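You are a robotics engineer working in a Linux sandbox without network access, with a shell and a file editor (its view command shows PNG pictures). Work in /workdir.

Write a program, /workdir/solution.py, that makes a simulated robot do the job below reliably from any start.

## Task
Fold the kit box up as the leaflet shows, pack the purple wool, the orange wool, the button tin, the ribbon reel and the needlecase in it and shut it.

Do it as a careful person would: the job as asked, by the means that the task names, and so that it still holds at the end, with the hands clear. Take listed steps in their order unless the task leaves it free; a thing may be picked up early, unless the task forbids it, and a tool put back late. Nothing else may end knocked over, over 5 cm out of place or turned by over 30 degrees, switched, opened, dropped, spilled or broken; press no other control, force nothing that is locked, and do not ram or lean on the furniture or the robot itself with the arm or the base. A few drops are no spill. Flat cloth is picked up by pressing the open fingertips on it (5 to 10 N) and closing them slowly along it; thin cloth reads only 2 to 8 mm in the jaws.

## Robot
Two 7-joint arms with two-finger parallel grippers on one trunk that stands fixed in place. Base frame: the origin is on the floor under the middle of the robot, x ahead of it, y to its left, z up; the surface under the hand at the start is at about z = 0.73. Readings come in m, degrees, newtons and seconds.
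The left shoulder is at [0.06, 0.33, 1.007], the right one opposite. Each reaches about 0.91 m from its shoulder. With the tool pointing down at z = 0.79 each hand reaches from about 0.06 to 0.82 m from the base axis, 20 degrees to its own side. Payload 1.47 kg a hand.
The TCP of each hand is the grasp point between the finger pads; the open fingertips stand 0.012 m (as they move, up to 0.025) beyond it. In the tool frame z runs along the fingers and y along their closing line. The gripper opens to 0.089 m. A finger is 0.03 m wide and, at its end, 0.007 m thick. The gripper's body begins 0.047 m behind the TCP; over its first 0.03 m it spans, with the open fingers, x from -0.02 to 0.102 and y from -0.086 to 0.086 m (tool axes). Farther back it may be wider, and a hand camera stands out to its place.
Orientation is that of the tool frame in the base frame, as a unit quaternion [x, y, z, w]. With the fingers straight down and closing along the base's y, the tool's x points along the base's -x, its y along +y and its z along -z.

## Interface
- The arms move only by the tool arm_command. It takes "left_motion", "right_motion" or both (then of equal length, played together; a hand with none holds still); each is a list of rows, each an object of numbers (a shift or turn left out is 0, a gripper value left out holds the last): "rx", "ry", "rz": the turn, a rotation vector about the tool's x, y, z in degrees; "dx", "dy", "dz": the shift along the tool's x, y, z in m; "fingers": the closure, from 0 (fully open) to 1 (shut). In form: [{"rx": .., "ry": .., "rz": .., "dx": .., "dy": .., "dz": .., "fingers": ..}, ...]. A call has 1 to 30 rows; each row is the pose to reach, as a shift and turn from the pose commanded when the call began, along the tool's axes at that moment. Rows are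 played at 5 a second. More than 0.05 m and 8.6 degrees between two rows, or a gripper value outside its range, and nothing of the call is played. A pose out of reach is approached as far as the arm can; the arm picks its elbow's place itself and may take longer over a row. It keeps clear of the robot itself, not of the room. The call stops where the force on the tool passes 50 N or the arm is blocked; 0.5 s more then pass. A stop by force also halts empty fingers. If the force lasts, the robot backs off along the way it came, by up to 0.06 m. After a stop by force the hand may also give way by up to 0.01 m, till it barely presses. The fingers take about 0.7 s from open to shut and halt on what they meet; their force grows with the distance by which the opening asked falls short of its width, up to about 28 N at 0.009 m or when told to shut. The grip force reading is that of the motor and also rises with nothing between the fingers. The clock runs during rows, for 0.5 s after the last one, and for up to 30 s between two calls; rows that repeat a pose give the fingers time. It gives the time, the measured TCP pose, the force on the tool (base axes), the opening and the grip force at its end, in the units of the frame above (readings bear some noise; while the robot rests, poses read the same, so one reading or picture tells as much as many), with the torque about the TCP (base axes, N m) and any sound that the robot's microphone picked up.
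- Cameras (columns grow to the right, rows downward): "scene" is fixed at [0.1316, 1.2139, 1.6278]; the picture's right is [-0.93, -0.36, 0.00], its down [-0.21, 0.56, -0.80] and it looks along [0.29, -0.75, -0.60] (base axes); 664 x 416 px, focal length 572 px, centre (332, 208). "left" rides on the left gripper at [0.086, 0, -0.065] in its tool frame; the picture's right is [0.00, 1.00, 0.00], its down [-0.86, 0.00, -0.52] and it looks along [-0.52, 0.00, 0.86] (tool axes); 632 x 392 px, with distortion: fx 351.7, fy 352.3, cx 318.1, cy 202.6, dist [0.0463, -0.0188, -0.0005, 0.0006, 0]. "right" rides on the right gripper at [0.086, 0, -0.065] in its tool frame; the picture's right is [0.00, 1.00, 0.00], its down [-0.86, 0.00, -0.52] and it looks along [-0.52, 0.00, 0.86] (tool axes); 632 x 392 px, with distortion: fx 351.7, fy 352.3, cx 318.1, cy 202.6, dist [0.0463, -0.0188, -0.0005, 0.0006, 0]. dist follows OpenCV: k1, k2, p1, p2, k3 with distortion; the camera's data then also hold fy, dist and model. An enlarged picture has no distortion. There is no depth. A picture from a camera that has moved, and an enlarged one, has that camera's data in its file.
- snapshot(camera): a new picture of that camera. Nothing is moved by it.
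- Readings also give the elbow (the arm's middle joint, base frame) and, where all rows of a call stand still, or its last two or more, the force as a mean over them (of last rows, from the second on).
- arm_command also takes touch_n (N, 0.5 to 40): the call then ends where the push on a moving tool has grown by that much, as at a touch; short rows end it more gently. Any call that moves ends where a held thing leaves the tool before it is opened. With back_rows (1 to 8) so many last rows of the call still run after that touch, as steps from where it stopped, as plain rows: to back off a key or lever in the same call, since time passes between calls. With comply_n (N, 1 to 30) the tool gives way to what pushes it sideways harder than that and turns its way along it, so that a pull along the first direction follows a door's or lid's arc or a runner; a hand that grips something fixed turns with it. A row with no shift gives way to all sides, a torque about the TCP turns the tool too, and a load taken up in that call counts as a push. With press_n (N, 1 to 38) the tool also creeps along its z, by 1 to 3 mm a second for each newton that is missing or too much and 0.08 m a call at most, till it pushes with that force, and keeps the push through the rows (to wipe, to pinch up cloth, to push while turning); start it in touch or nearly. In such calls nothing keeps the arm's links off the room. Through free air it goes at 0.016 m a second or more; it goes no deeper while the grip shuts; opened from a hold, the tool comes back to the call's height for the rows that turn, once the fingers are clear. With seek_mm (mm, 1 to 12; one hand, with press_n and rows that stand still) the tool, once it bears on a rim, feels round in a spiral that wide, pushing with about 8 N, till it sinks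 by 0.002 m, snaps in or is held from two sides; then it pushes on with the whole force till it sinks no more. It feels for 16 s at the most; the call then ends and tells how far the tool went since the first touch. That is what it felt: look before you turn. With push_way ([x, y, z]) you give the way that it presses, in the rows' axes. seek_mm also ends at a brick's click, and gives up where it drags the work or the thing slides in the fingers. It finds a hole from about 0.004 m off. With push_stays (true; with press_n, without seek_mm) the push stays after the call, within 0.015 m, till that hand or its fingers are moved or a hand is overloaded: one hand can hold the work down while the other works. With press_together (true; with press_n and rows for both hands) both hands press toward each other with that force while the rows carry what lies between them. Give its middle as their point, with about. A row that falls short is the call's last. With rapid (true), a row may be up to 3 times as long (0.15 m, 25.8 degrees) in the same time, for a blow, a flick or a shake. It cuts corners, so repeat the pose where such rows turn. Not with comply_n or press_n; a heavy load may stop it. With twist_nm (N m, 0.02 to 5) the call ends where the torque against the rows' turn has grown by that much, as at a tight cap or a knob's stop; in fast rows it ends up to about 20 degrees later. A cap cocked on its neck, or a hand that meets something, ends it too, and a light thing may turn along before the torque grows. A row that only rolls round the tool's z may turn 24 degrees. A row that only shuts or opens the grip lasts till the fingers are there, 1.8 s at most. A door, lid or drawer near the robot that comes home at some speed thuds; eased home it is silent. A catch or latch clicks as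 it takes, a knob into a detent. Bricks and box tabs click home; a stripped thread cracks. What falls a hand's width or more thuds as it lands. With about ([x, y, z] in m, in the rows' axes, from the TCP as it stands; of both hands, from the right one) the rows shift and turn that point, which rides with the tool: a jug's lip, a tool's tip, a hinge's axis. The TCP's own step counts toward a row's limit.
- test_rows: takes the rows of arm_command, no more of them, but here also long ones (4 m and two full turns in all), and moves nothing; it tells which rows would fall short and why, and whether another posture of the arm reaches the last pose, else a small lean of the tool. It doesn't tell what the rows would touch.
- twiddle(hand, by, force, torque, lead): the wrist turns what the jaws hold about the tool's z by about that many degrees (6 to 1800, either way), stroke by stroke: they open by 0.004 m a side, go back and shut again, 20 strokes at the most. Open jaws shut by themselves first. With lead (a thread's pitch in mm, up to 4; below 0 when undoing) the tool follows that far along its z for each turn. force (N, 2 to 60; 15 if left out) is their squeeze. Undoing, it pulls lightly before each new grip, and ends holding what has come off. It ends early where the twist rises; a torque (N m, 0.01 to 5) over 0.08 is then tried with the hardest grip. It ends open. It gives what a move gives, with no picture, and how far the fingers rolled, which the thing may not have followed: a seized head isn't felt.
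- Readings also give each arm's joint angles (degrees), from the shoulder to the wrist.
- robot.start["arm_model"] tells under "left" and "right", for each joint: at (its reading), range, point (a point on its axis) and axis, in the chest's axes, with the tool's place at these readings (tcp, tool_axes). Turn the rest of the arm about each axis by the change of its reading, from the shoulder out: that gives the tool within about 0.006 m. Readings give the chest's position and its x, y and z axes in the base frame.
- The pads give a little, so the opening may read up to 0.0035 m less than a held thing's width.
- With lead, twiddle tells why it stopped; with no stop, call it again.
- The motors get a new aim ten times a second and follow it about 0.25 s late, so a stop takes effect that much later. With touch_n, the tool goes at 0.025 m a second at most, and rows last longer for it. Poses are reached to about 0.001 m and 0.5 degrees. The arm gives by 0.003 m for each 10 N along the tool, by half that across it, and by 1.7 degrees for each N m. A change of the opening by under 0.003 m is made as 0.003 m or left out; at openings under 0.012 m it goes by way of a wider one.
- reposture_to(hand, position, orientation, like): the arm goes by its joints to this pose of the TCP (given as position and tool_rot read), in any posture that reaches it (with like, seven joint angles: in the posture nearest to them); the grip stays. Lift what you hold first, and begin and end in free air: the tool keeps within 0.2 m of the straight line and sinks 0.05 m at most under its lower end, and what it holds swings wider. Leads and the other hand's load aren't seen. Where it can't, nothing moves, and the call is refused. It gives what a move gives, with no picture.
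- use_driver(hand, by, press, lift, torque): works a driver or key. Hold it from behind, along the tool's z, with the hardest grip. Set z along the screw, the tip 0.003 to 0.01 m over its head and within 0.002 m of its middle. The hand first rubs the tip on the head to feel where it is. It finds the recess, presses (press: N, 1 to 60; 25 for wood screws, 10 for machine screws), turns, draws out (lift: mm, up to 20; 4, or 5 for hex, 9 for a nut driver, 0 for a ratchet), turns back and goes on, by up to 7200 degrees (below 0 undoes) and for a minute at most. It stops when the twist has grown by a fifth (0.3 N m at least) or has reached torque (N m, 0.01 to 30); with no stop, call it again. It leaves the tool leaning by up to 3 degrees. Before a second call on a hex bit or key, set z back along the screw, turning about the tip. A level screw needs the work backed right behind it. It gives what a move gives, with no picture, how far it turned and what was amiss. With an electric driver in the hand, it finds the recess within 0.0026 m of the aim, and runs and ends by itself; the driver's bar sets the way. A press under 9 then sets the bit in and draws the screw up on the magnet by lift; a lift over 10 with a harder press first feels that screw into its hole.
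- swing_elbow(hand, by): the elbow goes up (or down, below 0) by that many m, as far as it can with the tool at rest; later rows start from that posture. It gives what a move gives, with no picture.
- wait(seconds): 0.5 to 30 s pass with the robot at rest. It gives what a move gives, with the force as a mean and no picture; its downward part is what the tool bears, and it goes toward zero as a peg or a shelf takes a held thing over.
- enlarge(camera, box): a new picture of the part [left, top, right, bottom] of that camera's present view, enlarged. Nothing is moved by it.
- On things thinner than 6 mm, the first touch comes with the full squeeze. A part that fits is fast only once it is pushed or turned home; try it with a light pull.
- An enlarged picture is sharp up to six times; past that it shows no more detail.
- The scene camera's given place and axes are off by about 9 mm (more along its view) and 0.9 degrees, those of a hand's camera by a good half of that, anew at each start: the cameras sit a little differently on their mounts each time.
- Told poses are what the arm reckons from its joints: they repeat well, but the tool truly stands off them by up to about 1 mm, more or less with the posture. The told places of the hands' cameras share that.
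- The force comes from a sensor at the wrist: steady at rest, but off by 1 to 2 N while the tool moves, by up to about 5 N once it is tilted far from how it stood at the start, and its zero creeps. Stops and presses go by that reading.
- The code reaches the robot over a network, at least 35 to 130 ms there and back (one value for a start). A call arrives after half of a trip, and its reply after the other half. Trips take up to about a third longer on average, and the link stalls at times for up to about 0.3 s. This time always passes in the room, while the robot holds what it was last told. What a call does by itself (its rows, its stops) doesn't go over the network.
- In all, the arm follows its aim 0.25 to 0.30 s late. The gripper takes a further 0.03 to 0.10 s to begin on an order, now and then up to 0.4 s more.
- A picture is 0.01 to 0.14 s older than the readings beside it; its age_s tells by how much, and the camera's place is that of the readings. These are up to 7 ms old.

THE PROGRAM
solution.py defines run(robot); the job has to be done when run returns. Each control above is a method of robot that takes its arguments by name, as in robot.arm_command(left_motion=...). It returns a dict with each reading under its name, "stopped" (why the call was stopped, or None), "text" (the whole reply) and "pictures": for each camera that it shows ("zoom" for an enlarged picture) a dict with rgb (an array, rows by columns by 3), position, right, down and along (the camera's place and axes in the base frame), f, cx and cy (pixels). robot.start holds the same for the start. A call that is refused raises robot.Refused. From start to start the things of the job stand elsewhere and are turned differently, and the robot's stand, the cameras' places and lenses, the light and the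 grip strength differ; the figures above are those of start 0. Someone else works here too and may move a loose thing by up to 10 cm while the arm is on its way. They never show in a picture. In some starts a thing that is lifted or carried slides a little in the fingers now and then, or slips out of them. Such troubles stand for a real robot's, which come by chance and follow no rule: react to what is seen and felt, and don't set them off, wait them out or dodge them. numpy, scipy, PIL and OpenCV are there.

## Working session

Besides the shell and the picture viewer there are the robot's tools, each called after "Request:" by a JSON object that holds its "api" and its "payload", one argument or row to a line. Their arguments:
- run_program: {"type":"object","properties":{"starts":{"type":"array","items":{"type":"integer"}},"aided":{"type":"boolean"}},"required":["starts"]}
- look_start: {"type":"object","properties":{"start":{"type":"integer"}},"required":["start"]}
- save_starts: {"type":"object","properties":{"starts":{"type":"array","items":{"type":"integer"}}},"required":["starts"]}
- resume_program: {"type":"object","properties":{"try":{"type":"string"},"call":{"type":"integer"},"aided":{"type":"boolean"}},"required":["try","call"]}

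Start 0 reads:
time_s: 0.0
left_position: [0.3797, 0.2649, 1.0723]
left_tool_rot: [0.0, 1.0, 0.0, -0.001]
left_contact_force: [0.0, 0.0, 0.0]
left_moment: [0.0, 0.0, 0.0]
left_opening: 0.0889
left_finger_force: 0.0
left_joint angles: [50.9, -35.1, -28.4, 126.6, -15.9, 85.3, -151.6]
left_elbow: [-0.0031, 0.4471, 1.2729]
right_position: [0.4512, -0.1022, 1.0276]
right_tool_rot: [0.004, 1.0, -0.001, -0.002]
right_contact_force: [0.0, 0.0, 0.0]
right_moment: [0.0, 0.0, 0.0]
right_opening: 0.0889
right_finger_force: 0.1
right_joint angles: [27.2, -4.8, 2.9, 112.3, 0.2, 72.8, -149.5]
right_elbow: [0.083, -0.315, 1.3031]
chest position: [0.0, -0.0, 1.007]
chest axes: [[1.0, 0.0, 0.0], [0.0, 1.0, 0.0], [0.0, 0.0, 1.0]]
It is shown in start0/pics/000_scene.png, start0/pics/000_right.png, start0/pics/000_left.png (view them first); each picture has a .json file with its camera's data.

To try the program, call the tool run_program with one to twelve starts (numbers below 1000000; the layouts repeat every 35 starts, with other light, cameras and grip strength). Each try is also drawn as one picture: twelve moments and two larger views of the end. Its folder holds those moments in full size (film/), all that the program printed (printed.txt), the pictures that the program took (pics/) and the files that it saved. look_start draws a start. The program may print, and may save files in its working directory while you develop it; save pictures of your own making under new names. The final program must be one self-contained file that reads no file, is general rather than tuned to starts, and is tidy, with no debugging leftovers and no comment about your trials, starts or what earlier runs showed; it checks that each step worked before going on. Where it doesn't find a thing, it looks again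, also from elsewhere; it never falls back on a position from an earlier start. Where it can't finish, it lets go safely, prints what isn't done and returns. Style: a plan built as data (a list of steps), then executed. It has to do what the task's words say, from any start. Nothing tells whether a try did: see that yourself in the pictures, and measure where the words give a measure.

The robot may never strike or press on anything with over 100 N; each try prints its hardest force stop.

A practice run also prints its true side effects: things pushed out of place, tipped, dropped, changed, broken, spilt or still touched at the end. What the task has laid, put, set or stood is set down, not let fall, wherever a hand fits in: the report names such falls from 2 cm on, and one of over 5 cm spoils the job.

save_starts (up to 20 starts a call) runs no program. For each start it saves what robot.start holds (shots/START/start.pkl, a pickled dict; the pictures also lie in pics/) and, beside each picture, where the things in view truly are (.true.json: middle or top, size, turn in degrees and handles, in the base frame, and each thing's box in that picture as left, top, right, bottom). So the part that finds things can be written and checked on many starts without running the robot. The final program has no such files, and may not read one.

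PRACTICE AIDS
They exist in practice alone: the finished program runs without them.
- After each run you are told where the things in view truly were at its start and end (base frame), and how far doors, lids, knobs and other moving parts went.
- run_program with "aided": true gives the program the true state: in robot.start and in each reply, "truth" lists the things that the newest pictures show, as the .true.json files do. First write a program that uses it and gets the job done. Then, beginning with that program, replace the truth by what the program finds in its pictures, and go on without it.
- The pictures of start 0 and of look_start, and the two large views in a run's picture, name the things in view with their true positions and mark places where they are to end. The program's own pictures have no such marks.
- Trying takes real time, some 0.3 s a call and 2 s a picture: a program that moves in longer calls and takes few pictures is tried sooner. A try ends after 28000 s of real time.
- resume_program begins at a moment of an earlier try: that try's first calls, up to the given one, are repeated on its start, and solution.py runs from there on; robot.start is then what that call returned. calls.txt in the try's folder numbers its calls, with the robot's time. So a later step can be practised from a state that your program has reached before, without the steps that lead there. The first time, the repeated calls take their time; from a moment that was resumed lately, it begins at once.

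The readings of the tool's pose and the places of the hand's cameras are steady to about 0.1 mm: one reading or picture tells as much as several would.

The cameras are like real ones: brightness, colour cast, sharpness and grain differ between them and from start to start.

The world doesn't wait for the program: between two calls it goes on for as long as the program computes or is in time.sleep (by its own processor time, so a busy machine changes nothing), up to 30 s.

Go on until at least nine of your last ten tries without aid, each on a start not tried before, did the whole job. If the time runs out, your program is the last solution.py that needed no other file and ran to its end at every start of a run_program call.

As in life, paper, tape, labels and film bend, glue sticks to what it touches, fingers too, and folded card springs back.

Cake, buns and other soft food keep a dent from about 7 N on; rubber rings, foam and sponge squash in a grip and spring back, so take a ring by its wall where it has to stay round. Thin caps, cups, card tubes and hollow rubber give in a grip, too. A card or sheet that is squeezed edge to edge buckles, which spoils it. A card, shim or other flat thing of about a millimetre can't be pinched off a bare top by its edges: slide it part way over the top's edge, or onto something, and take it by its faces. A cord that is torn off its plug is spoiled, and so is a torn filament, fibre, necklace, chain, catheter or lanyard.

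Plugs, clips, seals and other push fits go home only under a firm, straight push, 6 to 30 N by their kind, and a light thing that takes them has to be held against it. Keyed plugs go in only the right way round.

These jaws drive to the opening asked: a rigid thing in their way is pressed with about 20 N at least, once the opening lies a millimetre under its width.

```bash
cd /workdir; ls -laR . | head -60; nproc; free -g; python3 -V
```

```text
.:
total 16
drwxr-xr-x  4 agent agent 4096 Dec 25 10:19 .
drwxr-xr-x 22 root  root  4096 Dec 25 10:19 ..
drwxr-xr-x  2 agent agent 4096 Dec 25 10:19 pics
drwxr-xr-x  3 agent agent 4096 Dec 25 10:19 start0

./pics:
total 8
drwxr-xr-x 2 agent agent 4096 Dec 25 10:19 .
drwxr-xr-x 4 agent agent 4096 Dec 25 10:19 ..

./start0:
total 12
drwxr-xr-x 3 agent agent 4096 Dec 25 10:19 .
drwxr-xr-x 4 agent agent 4096 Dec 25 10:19 ..
drwxr-xr-x 2 agent agent 4096 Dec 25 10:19 pics

./start0/pics:
total 1172
drwxr-xr-x 2 agent agent   4096 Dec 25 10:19 .
drwxr-xr-x 3 agent agent   4096 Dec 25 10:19 ..
-rw-r--r-- 1 agent agent    276 Jan  1  1970 000_left.json
-rw-r--r-- 1 agent agent 382604 Jan  1  1970 000_left.png
-rw-r--r-- 1 agent agent    273 Jan  1  1970 000_right.json
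-rw-r--r-- 1 agent agent 347098 Jan  1  1970 000_right.png
-rw-r--r-- 1 agent agent    196 Jan  1  1970 000_scene.json
-rw-r--r-- 1 agent agent 443798 Jan  1  1970 000_scene.png
2
               total        used        free      shared  buff/cache   available
Mem:               3           0           3           0           0           3
Swap:              0           0           0
Python 3.13.15
```

View /workdir/start0/pics/000_scene.png

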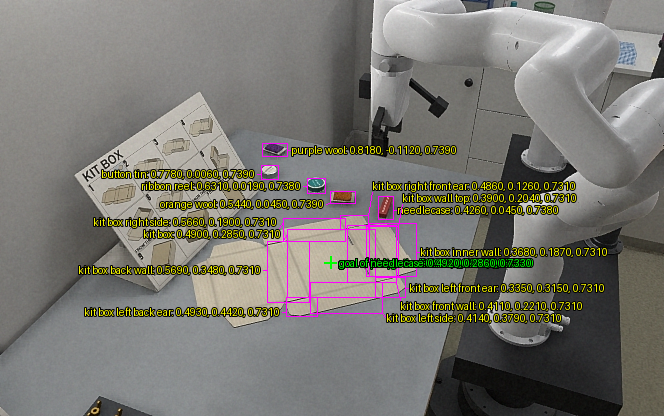

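View /workdir/start0/pics/000_right.png

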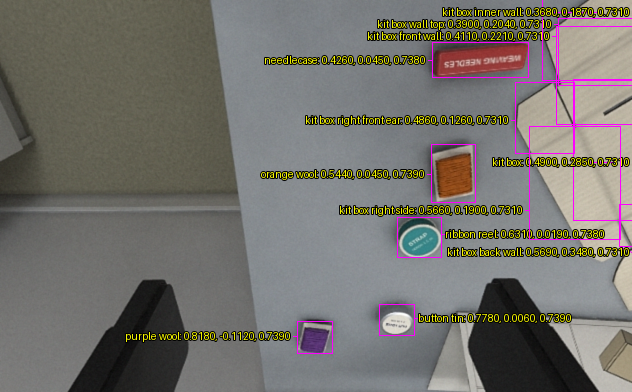

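View /workdir/start0/pics/000_left.png

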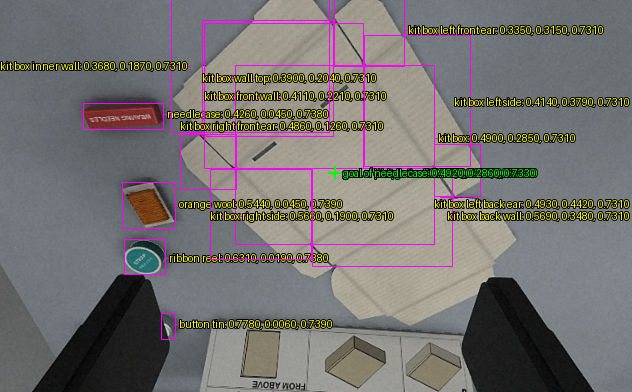

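Request:
{"api": "save_starts", "payload": {
  "starts": [0,1,2,3,4,5,6,7,8,9,10,11,12,13,14,15,16,17,18,19]
}}

```text
shots/0: start.pkl, pics/000_scene.true.json, pics/000_right.true.json, pics/000_left.true.json
shots/1: start.pkl, pics/000_scene.true.json, pics/000_right.true.json, pics/000_left.true.json
shots/2: start.pkl, pics/000_scene.true.json, pics/000_right.true.json, pics/000_left.true.json
shots/3: start.pkl, pics/000_scene.true.json, pics/000_right.true.json, pics/000_left.true.json
shots/4: start.pkl, pics/000_scene.true.json, pics/000_right.true.json, pics/000_left.true.json
shots/5: start.pkl, pics/000_scene.true.json, pics/000_right.true.json, pics/000_left.true.json
shots/6: start.pkl, pics/000_scene.true.json, pics/000_right.true.json, pics/000_left.true.json
shots/7: start.pkl, pics/000_scene.true.json, pics/000_right.true.json, pics/000_left.true.json
shots/8: start.pkl, pics/000_scene.true.json, pics/000_right.true.json, pics/000_left.true.json
shots/9: start.pkl, pics/000_scene.true.json, pics/000_right.true.json, pics/000_left.true.json
shots/10: start.pkl, pics/000_scene.true.json, pics/000_right.true.json, pics/000_left.true.json
shots/11: start.pkl, pics/000_scene.true.json, pics/000_right.true.json, pics/000_left.true.json
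shots/12: start.pkl, pics/000_scene.true.json, pics/000_right.true.json, pics/000_left.true.json
shots/13: start.pkl, pics/000_scene.true.json, pics/000_right.true.json, pics/000_left.true.json
shots/14: start.pkl, pics/000_scene.true.json, pics/000_right.true.json, pics/000_left.true.json
shots/15: start.pkl, pics/000_scene.true.json, pics/000_right.true.json, pics/000_left.true.json
shots/16: start.pkl, pics/000_scene.true.json, pics/000_right.true.json, pics/000_left.true.json
shots/17: start.pkl, pics/000_scene.true.json, pics/000_right.true.json, pics/000_left.true.json
shots/18: start.pkl, pics/000_scene.true.json, pics/000_right.true.json, pics/000_left.true.json
shots/19: start.pkl, pics/000_scene.true.json, pics/000_right.true.json, pics/000_left.true.json
```

```bash
cd /workdir; cat start0/pics/*.json; ls -R | head -50; pip list 2>/dev/null
```

```text
{"position": [0.2927, 0.2647, 1.1371], "right": [-0.0008, 1.0, -0.0011], "down": [0.8562, 0.0012, 0.5167], "along": [0.5167, -0.0006, -0.8562], "f": 351.7, "cx": 318.1, "cy": 202.6, "fy": 352.3, "dist": [0.0463, -0.0188, -0.0005, 0.0006, 0], "model": "radial", "age_s": 0.125}{"position": [0.3651, -0.1006, 1.0932], "right": [0.008, 1.0, -0.0034], "down": [0.8571, -0.0051, 0.515], "along": [0.515, -0.007, -0.8572], "f": 351.7, "cx": 318.1, "cy": 202.6, "fy": 352.3, "dist": [0.0463, -0.0188, -0.0005, 0.0006, 0], "model": "radial", "age_s": 0.094}{"position": [0.1316, 1.2139, 1.6278], "right": [-0.9339, -0.3575, 0.0], "down": [-0.213, 0.5565, -0.8031], "along": [0.2871, -0.75, -0.5958], "f": 571.5, "cx": 332.0, "cy": 208.0, "age_s": 0.092}.:
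pics
shots
start0

./pics:

./shots:
0
1
10
11
12
13
14
15
16
17
18
19
2
3
4
5
6
7
8
9

./shots/0:
pics
start.pkl

./shots/0/pics:
000_left.json
000_left.png
000_left.true.json
000_right.json
000_right.png
000_right.true.json
000_scene.json
000_scene.png
000_scene.true.json

./shots/1:
pics
start.pkl

./shots/1/pics:
000_left.json
```

Request:
{"api": "save_starts", "payload": {
  "starts": [20,21,22,23,24,25,26,27,28,29,30,31,32,33,34]
}}

```text
shots/20: start.pkl, pics/000_scene.true.json, pics/000_right.true.json, pics/000_left.true.json
shots/21: start.pkl, pics/000_scene.true.json, pics/000_right.true.json, pics/000_left.true.json
shots/22: start.pkl, pics/000_scene.true.json, pics/000_right.true.json, pics/000_left.true.json
shots/23: start.pkl, pics/000_scene.true.json, pics/000_right.true.json, pics/000_left.true.json
shots/24: start.pkl, pics/000_scene.true.json, pics/000_right.true.json, pics/000_left.true.json
shots/25: start.pkl, pics/000_scene.true.json, pics/000_right.true.json, pics/000_left.true.json
shots/26: start.pkl, pics/000_scene.true.json, pics/000_right.true.json, pics/000_left.true.json
shots/27: start.pkl, pics/000_scene.true.json, pics/000_right.true.json, pics/000_left.true.json
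shots/28: start.pkl, pics/000_scene.true.json, pics/000_right.true.json, pics/000_left.true.json
shots/29: start.pkl, pics/000_scene.true.json, pics/000_right.true.json, pics/000_left.true.json
shots/30: start.pkl, pics/000_scene.true.json, pics/000_right.true.json, pics/000_left.true.json
shots/31: start.pkl, pics/000_scene.true.json, pics/000_right.true.json, pics/000_left.true.json
shots/32: start.pkl, pics/000_scene.true.json, pics/000_right.true.json, pics/000_left.true.json
shots/33: start.pkl, pics/000_scene.true.json, pics/000_right.true.json, pics/000_left.true.json
shots/34: start.pkl, pics/000_scene.true.json, pics/000_right.true.json, pics/000_left.true.json
```

```bash
cd /workdir; cat shots/0/pics/000_scene.true.json; echo; python3 -c "
import pickle
s=pickle.load(open('shots/0/start.pkl','rb'))
for k,v in s.items():
    if k=='pictures':
        for c,p in v.items(): print(c,{a:(b if a!='rgb' else b.shape) for a,b in p.items()})
    else: print(k,':',v)
"; python3 -c "
import cv2, scipy, numpy, PIL; print(cv2.__version__, scipy.__version__, numpy.__version__, PIL.__version__)
try:
    import matplotlib; print('mpl')
except Exception as e: print(e)
"
```

```text
{"time_s": 0.0, "things": [{"name": "kit box", "centre": [0.49, 0.285, 0.731], "size": [0.193, 0.153, 0.003], "yaw": -51.0, "tilt": 0, "foot_top_z": [0.73, 0.733], "box": [287, 229, 375, 297]}, {"name": "purple wool", "centre": [0.818, -0.112, 0.739], "size": [0.062, 0.042, 0.018], "yaw": 170.0, "tilt": 0, "foot_top_z": [0.73, 0.748], "box": [262, 143, 287, 156]}, {"name": "kit box inside", "top": [0.492, 0.286, 0.733], "size": [0.166, 0.116], "yaw": -51.0}, {"name": "orange wool", "centre": [0.544, 0.045, 0.739], "size": [0.062, 0.042, 0.018], "yaw": -166.0, "tilt": 0, "foot_top_z": [0.73, 0.748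], "box": [330, 191, 355, 203]}, {"name": "button tin", "centre": [0.778, 0.006, 0.739], "size": [0.047, 0.047, 0.018], "yaw": -100.0, "tilt": 0, "foot_top_z": [0.73, 0.748], "box": [261, 165, 278, 179]}, {"name": "ribbon reel", "centre": [0.631, 0.019, 0.738], "size": [0.05, 0.05, 0.017], "yaw": 132.0, "tilt": 0, "foot_top_z": [0.73, 0.747], "box": [307, 178, 325, 193]}, {"name": "needlecase", "centre": [0.426, 0.045, 0.738], "size": [0.08, 0.022, 0.016], "yaw": -86.0, "tilt": 0, "foot_top_z": [0.73, 0.746], "box": [378, 196, 393, 219]}, {"name": "kit box front wall", "centre": [0.411, 0.221, 0.731], "moves": "turns", "axis": [-0.63, 0.78, 0.0], "pivot": [0.431, 0.237, 0.731], "now": -0.0, "shut_open": [90.0, 0.0], "box": [347, 225, 396, 282]}, {"name": "kit box wall top", "centre": [0.39, 0.204, 0.731], "moves": "turns", "axis": [-0.63, 0.78, 0.0], "pivot": [0.392, 0.206, 0.731], "now": -0.0, "shut_open": [90.0, 0.0], "box": [366, 226, 398, 276]}, {"name": "kit box left front ear", "centre": [0.335, 0.315, 0.731], "handles": [[0.323, 0.293, 0.731]], "moves": "turns", "axis": [-0.63, 0.78, 0.0], "pivot": [0.357, 0.334, 0.731], "now": -0.0, "shut_open": [90.0, 0.0], "box": [375, 277, 405, 297]}, {"name": "kit box inner wall", "centre": [0.368, 0.187, 0.731], "handles": [[0.356, 0.177, 0.731]], "moves": "turns", "axis": [-0.63, 0.78, 0.0], "pivot": [0.387, 0.202, 0.731], "now": -0.0, "shut_open": [90.0, 0.0], "box": [369, 223, 416, 276]}, {"name": "kit box left side", "centre": [0.414, 0.379, 0.731], "moves": "turns", "axis": [0.78, 0.63, 0.0], "pivot": [0.43, 0.36, 0.731], "now": 0.0, "shut_open": [90.0, 0.0], "box": [310, 282, 382, 313]}, {"name": "kit box right front ear", "centre": [0.486, 0.126, 0.731], "handles": [[0.466, 0.115, 0.731]], "moves": "turns", "axis": [-0.63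, 0.78, 0.0], "pivot": [0.51, 0.144, 0.731], "now": -0.0, "shut_open": [90.0, 0.0], "box": [340, 215, 368, 229]}, {"name": "kit box right side", "centre": [0.566, 0.19, 0.731], "moves": "turns", "axis": [-0.78, -0.63, 0.0], "pivot": [0.551, 0.21, 0.731], "now": 0.0, "shut_open": [90.0, 0.0], "box": [283, 218, 345, 241]}, {"name": "kit box back wall", "centre": [0.569, 0.348, 0.731], "moves": "turns", "axis": [0.63, -0.78, 0.0], "pivot": [0.55, 0.333, 0.731], "now": -0.0, "shut_open": [90.0, 0.0], "box": [267, 241, 309, 302]}, {"name": "kit box left back ear", "centre": [0.493, 0.442, 0.731], "handles": [[0.516, 0.448, 0.731]], "moves": "turns", "axis": [0.63, -0.78, 0.0], "pivot": [0.471, 0.426, 0.731], "now": 0.0, "shut_open": [90.0, 0.0], "box": [286, 297, 317, 316]}]}
stopped : None
text : time_s: 0.0
left_position: [0.3797, 0.2649, 1.0723]
left_tool_rot: [0.0, 1.0, 0.0, -0.001]
left_contact_force: [0.0, 0.0, 0.0]
left_moment: [0.0, 0.0, 0.0]
left_opening: 0.0889
left_finger_force: 0.0
left_joint angles: [50.9, -35.1, -28.4, 126.6, -15.9, 85.3, -151.6]
left_elbow: [-0.0031, 0.4471, 1.2729]
right_position: [0.4512, -0.1022, 1.0276]
right_tool_rot: [0.004, 1.0, -0.001, -0.002]
right_contact_force: [0.0, 0.0, 0.0]
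right_moment: [0.0, 0.0, 0.0]
right_opening: 0.0889
right_finger_force: 0.1
right_joint angles: [27.2, -4.8, 2.9, 112.3, 0.2, 72.8, -149.5]
right_elbow: [0.083, -0.315, 1.3031]
chest position: [0.0, -0.0, 1.007]
chest axes: [[1.0, 0.0, 0.0], [0.0, 1.0, 0.0], [0.0, 0.0, 1.0]]
time_s : 0.0
left_position : [0.3797, 0.2649, 1.0723]
left_tool_rot : [0.0, 1.0, 0.0, -0.001]
left_contact_force : [0.0, 0.0, 0.0]
left_moment : [0.0, 0.0, 0.0]
left_opening : 0.0889
left_finger_force : 0.0
left_joint angles : [50.9, -35.1, -28.4, 126.6, -15.9, 85.3, -151.6]
left_elbow : [-0.0031, 0.4471, 1.2729]
right_position : [0.4512, -0.1022, 1.0276]
right_tool_rot : [0.004, 1.0, -0.001, -0.002]
right_contact_force : [0.0, 0.0, 0.0]
right_moment : [0.0, 0.0, 0.0]
right_opening : 0.0889
right_finger_force : 0.1
right_joint angles : [27.2, -4.8, 2.9, 112.3, 0.2, 72.8, -149.5]
right_elbow : [0.083, -0.315, 1.3031]
chest position : [0.0, -0.0, 1.007]
chest axes : [[1.0, 0.0, 0.0], [0.0, 1.0, 0.0], [0.0, 0.0, 1.0]]
scene {'position': array([0.1316, 1.2139, 1.6278]), 'right': array([-0.9339, -0.3575,  0.    ]), 'down': array([-0.213 ,  0.5565, -0.8031]), 'along': array([ 0.2871, -0.75  , -0.5958]), 'f': 571.5, 'cx': 332.0, 'cy': 208.0, 'age_s': 0.092, 'rgb': (416, 664, 3)}
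right {'position': array([ 0.3651, -0.1006,  1.0932]), 'right': array([ 0.008 ,  1.    , -0.0034]), 'down': array([ 0.8571, -0.0051,  0.515 ]), 'along': array([ 0.515 , -0.007 , -0.8572]), 'f': 351.7, 'cx': 318.1, 'cy': 202.6, 'fy': 352.3, 'dist': array([ 0.0463, -0.0188, -0.0005,  0.0006,  0.    ]), 'model': 'radial', 'age_s': 0.094, 'rgb': (392, 632, 3)}
left {'position': array([0.2927, 0.2647, 1.1371]), 'right': array([-8.0e-04,  1.0e+00, -1.1e-03]), 'down': array([0.8562, 0.0012, 0.5167]), 'along': array([ 5.167e-01, -6.000e-04, -8.562e-01]), 'f': 351.7, 'cx': 318.1, 'cy': 202.6, 'fy': 352.3, 'dist': array([ 0.0463, -0.0188, -0.0005,  0.0006,  0.    ]), 'model': 'radial', 'age_s': 0.125, 'rgb': (392, 632, 3)}
arm_model : {'left': {'at': [50.89, -35.12, -28.44, 126.64, -15.91, 85.33, -151.63], 'range': [[-175.0, 175.0], [-116.0, 118.0], [-175.0, 175.0], [-3.0, 181.0], [-175.0, 175.0], [-95.0, 178.0], [-175.0, 175.0]], 'point': [[0.06, 0.33, 0.0], [0.06, 0.33, 0.0], [-0.0463, 0.4608, 0.2396], [-0.0031, 0.4473, 0.2662], [0.3128, 0.3011, 0.3123], [0.3128, 0.3011, 0.3123], [0.3796, 0.265, 0.2153]], 'axis': [[0.0, 0.0, -1.0], [0.7759, 0.6308, 0.0], [0.3629, -0.4464, -0.8179], [0.4365, 0.8569, -0.274], [-0.8772, 0.4731, 0.0822], [0.4747, 0.8802, -0.0008], [0.0011, 0.0003, 1.0]], 'slides': [False, False, False, False, False, False, False], 'tcp': [0.3794, 0.2649, 0.0655], 'tool_axes': [[-1.0, -0.0007, 0.0011], [-0.0007, 1.0, -0.0003], [-0.0011, -0.0003, -1.0]]}, 'right': {'at': [27.21, -4.85, 2.91, 112.27, 0.22, 72.78, -149.49], 'range': [[-175.0, 175.0], [-116.0, 118.0], [-175.0, 175.0], [-3.0, 181.0], [-175.0, 175.0], [-95.0, 178.0], [-175.0, 175.0]], 'point': [[0.06, -0.33, 0.0], [0.06, -0.33, 0.0], [0.038, -0.3413, 0.292], [0.0832, -0.3151, 0.2964], [0.386, -0.1396, 0.2677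], [0.386, -0.1396, 0.2677], [0.4516, -0.1018, 0.1705]], 'axis': [[0.0, 0.0, 1.0], [-0.4573, 0.8893, 0.0], [-0.0751, -0.0386, 0.9964], [-0.5017, 0.865, -0.0043], [0.826, 0.4776, -0.2995], [-0.5007, 0.8656, -0.0007], [-0.0028, -0.0024, -1.0]], 'slides': [False, False, False, False, False, False, False], 'tcp': [0.4511, -0.1021, 0.0207], 'tool_axes': [[-1.0, 0.0081, 0.0028], [0.0081, 1.0, -0.0025], [-0.0028, -0.0024, -1.0]]}}
4.12.0 1.16.1 2.3.5 12.3.0
No module named 'matplotlib'
```

View /workdir/shots/0/pics/000_scene.png

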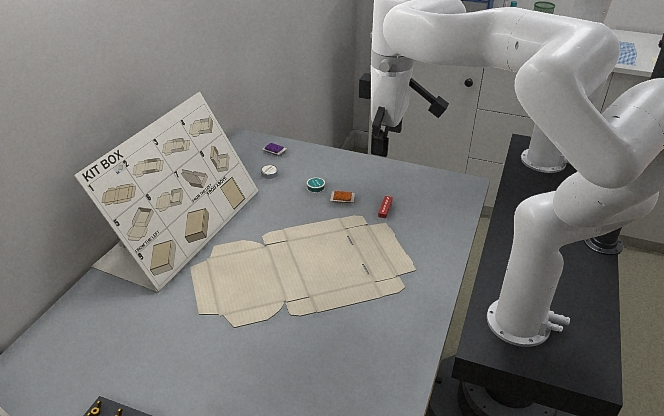

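```bash
cd /workdir; python3 -c "
import cv2,numpy as np
for k in range(3):
    ims=[]
    for s in range(12*k,min(12*k+12,35)):
        im=cv2.imread(f'shots/{s}/pics/000_scene.png'); im=cv2.resize(im,(664,416)); cv2.putText(im,str(s),(5,25),0,0.9,(0,0,255),2); ims.append(im)
    while len(ims)<12: ims.append(ims[0]*0)
    cv2.imwrite(f'pics/all{k}.png',np.vstack([np.hstack(ims[i*3:i*3+3]) for i in range(4)]))
"
python3 -c "
import json
for s in range(35):
    t=json.load(open(f'/workdir/shots/{s}/pics/000_scene.true.json'))['things']
    print(s,end=' ')
    for x in t:
        if 'moves' in x or 'inside' in x['name']: continue
        print(x['name'][:6],x['centre'][:2] if x['name']!='kit box' else (x['centre'],x['size']),int(x['yaw']),end=' | ')
    print()
"
```

```text
0 kit bo ([0.49, 0.285, 0.731], [0.193, 0.153, 0.003]) -51 | purple [0.818, -0.112] 170 | orange [0.544, 0.045] -166 | button [0.778, 0.006] -100 | ribbon [0.631, 0.019] 132 | needle [0.426, 0.045] -86 | 
1 kit bo ([0.582, 0.168, 0.731], [0.193, 0.153, 0.003]) -1 | purple [0.721, -0.167] -151 | orange [0.59, -0.181] 147 | button [0.704, -0.083] 28 | ribbon [0.859, -0.07] -125 | needle [0.439, -0.026] -103 | 
2 kit bo ([0.525, 0.236, 0.731], [0.193, 0.153, 0.003]) 50 | purple [0.468, -0.051] 132 | orange [0.583, 0.0] -117 | button [0.75, -0.182] 124 | ribbon [0.706, -0.006] -78 | needle [0.858, -0.061] -150 | 
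3 kit bo ([0.485, 0.256, 0.731], [0.193, 0.153, 0.003]) 55 | purple [0.551, -0.111] -124 | orange [0.579, 0.026] -35 | button [0.413, 0.03] 120 | ribbon [0.762, -0.016] -66 | needle [0.491, 0.008] -92 | 
4 kit bo ([0.577, 0.223, 0.731], [0.193, 0.153, 0.003]) 38 | purple [0.558, -0.035] -91 | orange [0.488, -0.12] -26 | button [0.88, -0.087] 133 | ribbon [0.68, -0.058] 2 | needle [0.735, -0.203] -22 | 
5 kit bo ([0.647, 0.176, 0.731], [0.193, 0.153, 0.003]) 84 | purple [0.592, -0.057] -30 | orange [0.469, -0.071] 73 | button [0.693, -0.101] 118 | ribbon [0.814, -0.19] 137 | needle [0.701, -0.182] -144 | 
6 kit bo ([0.567, 0.165, 0.731], [0.193, 0.153, 0.003]) 125 | purple [0.823, -0.2] -36 | orange [0.566, -0.246] 44 | button [0.562, -0.085] -52 | ribbon [0.705, -0.165] 30 | needle [0.717, -0.055] -47 | 
7 kit bo ([0.593, 0.212, 0.731], [0.193, 0.153, 0.003]) 26 | purple [0.711, -0.198] -137 | orange [0.541, -0.157] 48 | button [0.804, -0.066] 90 | ribbon [0.672, -0.05] 90 | needle [0.798, 0.013] 150 | 
8 kit bo ([0.447, 0.132, 0.731], [0.193, 0.153, 0.003]) 24 | purple [0.614, -0.101] 137 | orange [0.764, -0.165] -13 | button [0.55, -0.238] 137 | ribbon [0.687, -0.264] 145 | needle [0.83, -0.079] 155 | 
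9 kit bo ([0.513, 0.261, 0.731], [0.193, 0.153, 0.003]) 50 | purple [0.438, 0.002] -33 | orange [0.813, -0.089] 34 | button [0.432, -0.08] 150 | ribbon [0.651, -0.065] -56 | needle [0.543, -0.135] 138 | 
10 kit bo ([0.537, 0.155, 0.731], [0.193, 0.153, 0.003]) 118 | purple [0.639, -0.044] 102 | orange [0.731, -0.183] -156 | button [0.517, -0.191] -148 | ribbon [0.718, -0.042] -95 | needle [0.874, -0.13] 12 | 
11 kit bo ([0.6, 0.235, 0.731], [0.193, 0.153, 0.003]) 82 | purple [0.628, -0.18] 108 | orange [0.758, -0.015] -151 | button [0.618, -0.071] 140 | ribbon [0.754, -0.154] -156 | needle [0.458, -0.048] 34 | 
12 kit bo ([0.512, 0.186, 0.731], [0.193, 0.153, 0.003]) -18 | purple [0.44, -0.111] 158 | orange [0.705, 0.017] -129 | button [0.851, -0.05] -49 | ribbon [0.74, -0.098] -21 | needle [0.667, -0.195] -68 | 
13 kit bo ([0.515, 0.256, 0.731], [0.193, 0.153, 0.003]) 13 | purple [0.447, -0.051] -153 | orange [0.614, -0.122] 27 | button [0.731, -0.118] 16 | ribbon [0.564, 0.01] 131 | needle [0.811, -0.027] -158 | 
14 kit bo ([0.566, 0.161, 0.731], [0.193, 0.153, 0.003]) -26 | purple [0.462, -0.076] 3 | orange [0.616, -0.23] 149 | button [0.543, -0.128] 64 | ribbon [0.752, -0.09] 126 | needle [0.836, -0.148] -101 | 
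15 kit bo ([0.485, 0.183, 0.731], [0.193, 0.153, 0.003]) -42 | purple [0.599, -0.045] 83 | orange [0.69, -0.113] -137 | button [0.539, -0.178] 55 | ribbon [0.796, -0.06] -48 | needle [0.433, -0.138] 44 | 
16 kit bo ([0.57, 0.187, 0.731], [0.193, 0.153, 0.003]) 30 | purple [0.53, -0.093] 173 | orange [0.803, -0.264] 130 | button [0.715, -0.093] -111 | ribbon [0.611, -0.195] -128 | needle [0.869, -0.177] 90 | 
17 kit bo ([0.545, 0.271, 0.731], [0.193, 0.153, 0.003]) 17 | purple [0.483, -0.046] 23 | orange [0.708, 0.019] -132 | button [0.61, -0.047] 79 | ribbon [0.489, 0.045] 106 | needle [0.806, -0.049] -110 | 
18 kit bo ([0.557, 0.284, 0.731], [0.193, 0.153, 0.003]) 57 | purple [0.479, 0.051] -44 | orange [0.566, 0.005] 13 | button [0.661, -0.07] 158 | ribbon [0.751, -0.004] 85 | needle [0.605, -0.153] -25 | 
19 kit bo ([0.526, 0.259, 0.731], [0.193, 0.153, 0.003]) 8 | purple [0.467, -0.004] 75 | orange [0.84, 0.013] 111 | button [0.598, -0.074] -17 | ribbon [0.805, -0.08] -172 | needle [0.491, -0.108] 74 | 
20 kit bo ([0.628, 0.161, 0.731], [0.193, 0.153, 0.003]) 56 | purple [0.451, -0.138] -108 | orange [0.589, -0.12] 56 | button [0.703, -0.13] -83 | ribbon [0.821, -0.106] 2 | needle [0.722, -0.263] -174 | 
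21 kit bo ([0.438, 0.22, 0.731], [0.193, 0.153, 0.003]) 23 | purple [0.813, 0.007] 151 | orange [0.668, -0.006] 2 | button [0.696, -0.1] -149 | ribbon [0.6, -0.14] -32 | needle [0.492, -0.137] -3 | 
22 kit bo ([0.61, 0.131, 0.731], [0.193, 0.153, 0.003]) -2 | purple [0.822, -0.216] 102 | orange [0.523, -0.156] -173 | button [0.607, -0.154] -57 | ribbon [0.639, -0.255] 100 | needle [0.425, -0.055] -155 | 
23 kit bo ([0.534, 0.175, 0.731], [0.193, 0.153, 0.003]) 84 | purple [0.835, -0.176] -121 | orange [0.488, -0.121] -104 | button [0.749, -0.19] -71 | ribbon [0.672, -0.156] 100 | needle [0.583, -0.132] -132 | 
24 kit bo ([0.486, 0.215, 0.731], [0.193, 0.153, 0.003]) -10 | purple [0.708, -0.07] 131 | orange [0.745, 0.066] 68 | button [0.602, 0.029] 19 | ribbon [0.553, -0.136] 150 | needle [0.463, -0.098] -178 | 
25 kit bo ([0.501, 0.248, 0.731], [0.193, 0.153, 0.003]) 19 | purple [0.448, -0.018] -84 | orange [0.709, 0.03] 39 | button [0.542, -0.048] 90 | ribbon [0.627, -0.068] -152 | needle [0.806, -0.042] 134 | 
26 kit bo ([0.583, 0.168, 0.731], [0.193, 0.153, 0.003]) 15 | purple [0.57, -0.182] -170 | orange [0.484, -0.071] -67 | button [0.798, -0.015] 92 | ribbon [0.706, -0.042] 151 | needle [0.801, -0.105] -151 | 
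27 kit bo ([0.579, 0.219, 0.731], [0.193, 0.153, 0.003]) 31 | purple [0.545, -0.046] -3 | orange [0.622, -0.204] -143 | button [0.397, 0.021] -130 | ribbon [0.702, -0.047] -148 | needle [0.606, -0.11] -23 | 
28 kit bo ([0.594, 0.217, 0.731], [0.193, 0.153, 0.003]) 13 | purple [0.625, -0.236] -47 | orange [0.497, -0.06] 86 | button [0.52, -0.182] 99 | ribbon [0.725, -0.184] -45 | needle [0.809, -0.18] 82 | 
29 kit bo ([0.629, 0.279, 0.731], [0.193, 0.153, 0.003]) 50 | purple [0.614, 0.053] 176 | orange [0.531, -0.011] -171 | button [0.663, -0.111] -169 | ribbon [0.774, -0.018] 151 | needle [0.677, -0.029] 15 | 
30 kit bo ([0.628, 0.341, 0.731], [0.193, 0.153, 0.003]) 18 | purple [0.495, 0.123] 26 | orange [0.67, 0.028] 109 | button [0.538, -0.004] 9 | ribbon [0.785, 0.03] -176 | needle [0.702, -0.064] 65 | 
31 kit bo ([0.542, 0.173, 0.731], [0.193, 0.153, 0.003]) -9 | purple [0.663, -0.231] -154 | orange [0.558, -0.1] 34 | button [0.712, -0.144] 148 | ribbon [0.898, -0.157] 34 | needle [0.406, -0.138] -177 | 
32 kit bo ([0.505, 0.195, 0.731], [0.193, 0.153, 0.003]) 65 | purple [0.507, -0.111] 56 | orange [0.688, -0.152] -70 | button [0.805, -0.117] 71 | ribbon [0.737, 0.036] 70 | needle [0.49, -0.205] -34 | 
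33 kit bo ([0.571, 0.225, 0.731], [0.193, 0.153, 0.003]) 9 | purple [0.679, -0.169] 37 | orange [0.647, -0.02] -81 | button [0.6, -0.177] -7 | ribbon [0.886, -0.066] 176 | needle [0.448, 0.019] 146 | 
34 kit bo ([0.585, 0.143, 0.731], [0.193, 0.153, 0.003]) 19 | purple [0.649, -0.204] 59 | orange [0.498, -0.12] -36 | button [0.751, -0.153] -39 | ribbon [0.593, -0.116] 74 | needle [0.815, -0.002] -62 | 
```

View /workdir/pics/all0.png

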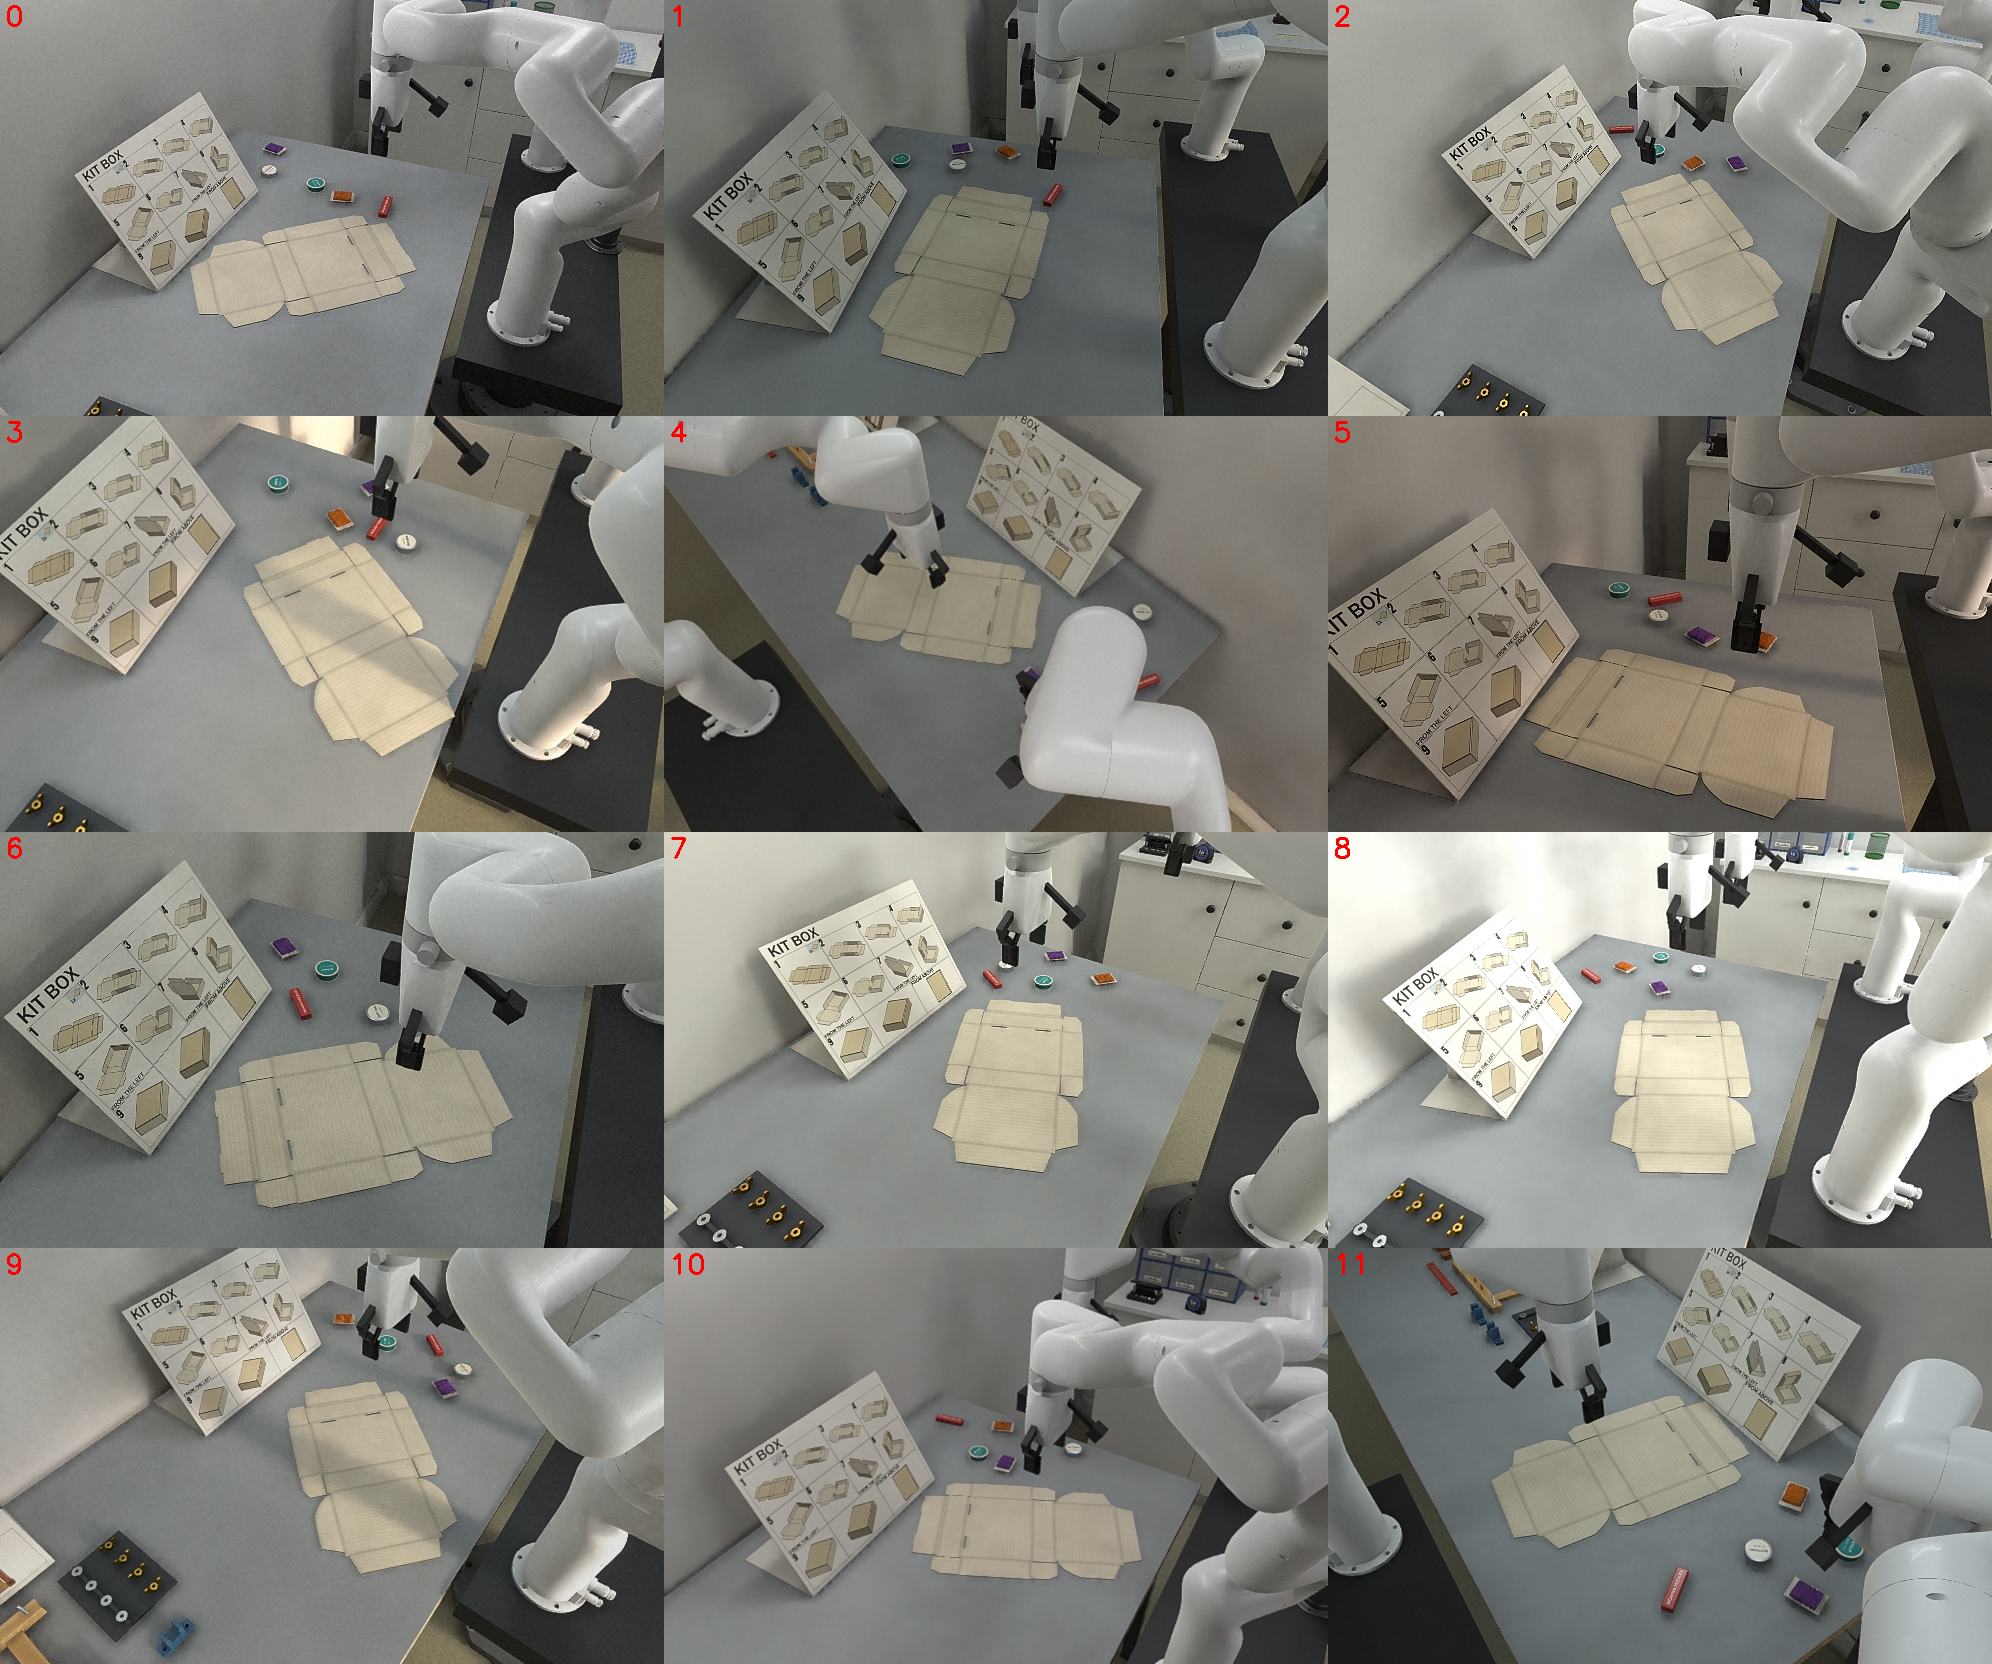

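```bash
cd /workdir; cat > solution.py <<'EOF'
import numpy as np, cv2
from scipy.spatial.transform import Rotation as Rot
def run(robot):
    s=robot.start
    print([ (t) for t in s.get('truth',[])] if not isinstance(s.get('truth'),dict) else s['truth'])
    r=robot.enlarge(camera='scene',box=[0,20,280,330]); print(r['text'])
    # look at the leaflet with the left hand
    R=Rot.from_quat([0,1,0,0])*Rot.from_euler('y',-20,degrees=True)
    print(R.as_matrix())
    r=robot.reposture_to(hand='left',position=[0.62,0.22,1.0],orientation=list(R.as_quat())); print(r['text'])
    r=robot.snapshot(camera='left')
    for b in ([100,0,320,140],[300,0,520,140],[100,120,320,260],[300,120,520,260]):
        r=robot.enlarge(camera='left',box=b)
    r=robot.snapshot(camera='scene')
EOF
```

```text
(no output)
```

Request:
{"api": "run_program", "payload": {
  "starts": [6],
  "aided": true
}}

```text
start 6: the program ran to its end; ended at 2 s after 8 calls; force stops 0; side effects: none; picture: runs/003_start6/film.png
truly, at the start (base frame, m): kit box middle [0.567, 0.165, 0.731], turned 125.0 degrees; purple wool middle [0.823, -0.2, 0.739], turned -36.0 degrees; kit box inside top [0.566, 0.164, 0.733], turned 125.0 degrees; orange wool middle [0.566, -0.246, 0.739], turned 44.0 degrees; button tin middle [0.562, -0.085, 0.739], turned -52.0 degrees; ribbon reel middle [0.705, -0.165, 0.738], turned 30.0 degrees; needlecase middle [0.717, -0.055, 0.738], turned -47.0 degrees; kit box right back ear middle [0.415, 0.205, 0.731], turned to 0.0 degrees (shut 90.0, open 0.0); kit box back wall middle [0.485, 0.106, 0.731], turned to -0.0 degrees (shut 90.0, open 0.0); kit box right lid wing middle [0.34, 0.139, 0.731], turned to 0.0 degrees (shut 90.0, open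 0.0); kit box lid middle [0.406, 0.051, 0.731], turned to 0.0 degrees (shut 90.0, open 0.0); kit box right side middle [0.497, 0.264, 0.731], turned to 0.0 degrees (shut 90.0, open 0.0); kit box lid flap middle [0.332, -0.002, 0.731], turned to 0.0 degrees (shut 90.0, open 0.0); kit box left back ear middle [0.555, 0.008, 0.731], turned to 0.0 degrees (shut 90.0, open 0.0); kit box left lid wing middle [0.468, -0.041, 0.731], turned to 0.0 degrees (shut 90.0, open 0.0); kit box right front ear middle [0.581, 0.323, 0.731], turned to -0.0 degrees (shut 90.0, open 0.0)
truly, at the end (base frame, m): kit box middle [0.567, 0.165, 0.731], turned 125.0 degrees; purple wool middle [0.823, -0.2, 0.739], turned -36.0 degrees; kit box inside top [0.566, 0.164, 0.733], turned 125.0 degrees; orange wool middle [0.566, -0.246, 0.739], turned 44.0 degrees; button tin middle [0.562, -0.085, 0.739], turned -52.0 degrees; ribbon reel middle [0.705, -0.165, 0.738], turned 30.0 degrees; needlecase middle [0.717, -0.055, 0.738], turned -47.0 degrees; kit box front wall middle [0.65, 0.223, 0.731], turned to -0.0 degrees (shut 90.0, open 0.0); kit box wall top middle [0.673, 0.239, 0.731], turned to -0.0 degrees (shut 90.0, open 0.0); kit box inner wall middle [0.695, 0.255, 0.731], turned to -0.0 degrees (shut 90.0, open 0.0); kit box right front ear middle [0.581, 0.323, 0.731], turned to -0.0 degrees (shut 90.0, open 0.0); kit box right side middle [0.497, 0.264, 0.731], turned to 0.0 degrees (shut 90.0, open 0.0); kit box left front ear middle [0.721, 0.125, 0.731], turned to -0.0 degrees (shut 90.0, open 0.0); kit box left side middle [0.637, 0.066, 0.731], turned to 0.0 degrees (shut 90.0, open 0.0); kit box back wall middle [0.485, 0.106, 0.731], turned to -0.0 degrees (shut 90.0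, open 0.0); leaflet middle [0.89, 0.134, 0.863], turned -91.0 degrees
truly, parts that move: kit box right back ear turns from 90 (shut) to 0 (open) degrees: 0 at the start, 0 to 0 on the way, 0 at the end; kit box back wall turns from 90 (shut) to 0 (open) degrees: -0 at the start, -0 to -0 on the way, -0 at the end; kit box right lid wing turns from 90 (shut) to 0 (open) degrees: 0 at the start, 0 to 0 on the way, 0 at the end; kit box lid turns from 90 (shut) to 0 (open) degrees: 0 at the start, 0 to 0 on the way, 0 at the end; kit box right side turns from 90 (shut) to 0 (open) degrees: 0 at the start, 0 to 0 on the way, 0 at the end; kit box lid flap turns from 90 (shut) to 0 (open) degrees: 0 at the start, 0 to 0 on the way, 0 at the end; kit box left back ear turns from 90 (shut) to 0 (open) degrees: 0 at the start, 0 to 0 on the way, 0 at the end; kit box left lid wing turns from 90 (shut) to 0 (open) degrees: 0 at the start, 0 to 0 on the way, 0 at the end
it box back wall', 'centre': [0.485, 0.106, 0.731], 'moves': 'turns', 'axis': [-0.58, 0.82, 0.0], 'pivot': [0.505, 0.12, 0.731], 'now': -0.0, 'shut_open': [90.0, 0.0]}, {'name': 'kit box right lid wing', 'centre': [0.34, 0.139, 0.731], 'handles': [[0.322, 0.144, 0.731]], 'moves': 'turns', 'axis': [0.82, 0.58, 0.0], 'pivot': [0.353, 0.126, 0.731], 'now': 0.0, 'shut_open': [90.0, 0.0]}, {'name': 'kit box lid', 'centre': [0.406, 0.051, 0.731], 'moves': 'turns', 'axis': [-0.58, 0.82, 0.0], 'pivot': [0.465, 0.092, 0.731], 'now': 0.0, 'shut_open': [90.0, 0.0]}, {'name': 'kit box right side', 'centre': [0.497, 0.264, 0.731], 'moves': 'turns', 'axis': [0.82, 0.58, 0.0], 'pivot': [0.512, 0.243, 0.731], 'now': 0.0, 'shut_open': [90.0, 0.0]}, {'name': 'kit box lid flap', 'centre': [0.332, -0.002, 0.731], 'handles': [[0.321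, -0.01, 0.731]], 'moves': 'turns', 'axis': [-0.58, 0.82, 0.0], 'pivot': [0.348, 0.009, 0.731], 'now': 0.0, 'shut_open': [90.0, 0.0]}, {'name': 'kit box left back ear', 'centre': [0.555, 0.008, 0.731], 'handles': [[0.532, 0.004, 0.731]], 'moves': 'turns', 'axis': [-0.58, 0.82, 0.0], 'pivot': [0.578, 0.023, 0.731], 'now': 0.0, 'shut_open': [90.0, 0.0]}, {'name': 'kit box left lid wing', 'centre': [0.468, -0.041, 0.731], 'handles': [[0.467, -0.06, 0.731]], 'moves': 'turns', 'axis': [-0.82, -0.58, 0.0], 'pivot': [0.46, -0.024, 0.731], 'now': 0.0, 'shut_open': [90.0, 0.0]}, {'name': 'kit box right front ear', 'centre': [0.581, 0.323, 0.731], 'handles': [[0.602, 0.332, 0.731]], 'moves': 'turns', 'axis': [0.58, -0.82, 0.0], 'pivot': [0.557, 0.306, 0.731], 'now': -0.0, 'shut_open': [90.0, 0.0]}]
1.34 times; it has an f, cx and cy of its own
[[-0.93969262  0.          0.34202014]
 [ 0.          1.          0.        ]
 [-0.34202014  0.         -0.93969262]]
time_s: 1.6
left_position: [0.6205, 0.2198, 1.0007]
left_tool_rot: [0.0, 0.985, -0.001, 0.174]
left_contact_force: [-0.1, -0.3, 0.2]
left_moment: [0.03, -0.03, 0.02]
left_opening: 0.089
left_finger_force: 0.1
left_joint angles: [17.2, 4.8, -5.0, 112.3, -5.4, 43.5, -164.5]
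left_elbow: [0.1351, 0.312, 1.295]
right_position: [0.4919, -0.3, 0.9757]
right_tool_rot: [0.0, 1.0, 0.0, -0.001]
right_contact_force: [-0.1, 0.0, -0.1]
right_moment: [-0.01, -0.02, 0.02]
right_opening: 0.089
right_finger_force: 0.1
right_joint angles: [93.5, -41.6, -72.7, 120.5, -40.4, 78.0, -143.8]
right_elbow: [0.1209, -0.51, 1.236]
chest position: [0.0, 0.0002, 1.0071]
chest axes: [[1.0, 0.0, 0.0], [0.0, 1.0, 0.0], [0.0, 0.0, 1.0]]
```

```bash
cd /workdir; ls -R runs/003_start6; cat runs/003_start6/calls.txt
```

```text
runs/003_start6:
calls.txt
film
film.png
pics
printed.txt
solution.py

runs/003_start6/film:
00_0s.png
01_0s.png
02_0s.png
03_2s.png
04_2s.png
05_2s.png
06_2s.png
07_2s.png
08_2s.png
09_2s.png
10_2s.png
11_2s.png

runs/003_start6/pics:
000_left.json
000_left.png
000_right.json
000_right.png
000_scene.json
000_scene.png
001_zoom.json
001_zoom.png
003_left.json
003_left.png
004_zoom.json
004_zoom.png
005_zoom.json
005_zoom.png
006_zoom.json
006_zoom.png
007_zoom.json
007_zoom.png
008_scene.json
008_scene.png
1 0.1 s enlarge
2 1.6 s reposture_to
3 1.7 s snapshot
4 1.8 s enlarge
5 1.9 s enlarge
6 2.0 s enlarge
7 2.2 s enlarge
8 2.3 s snapshot
```

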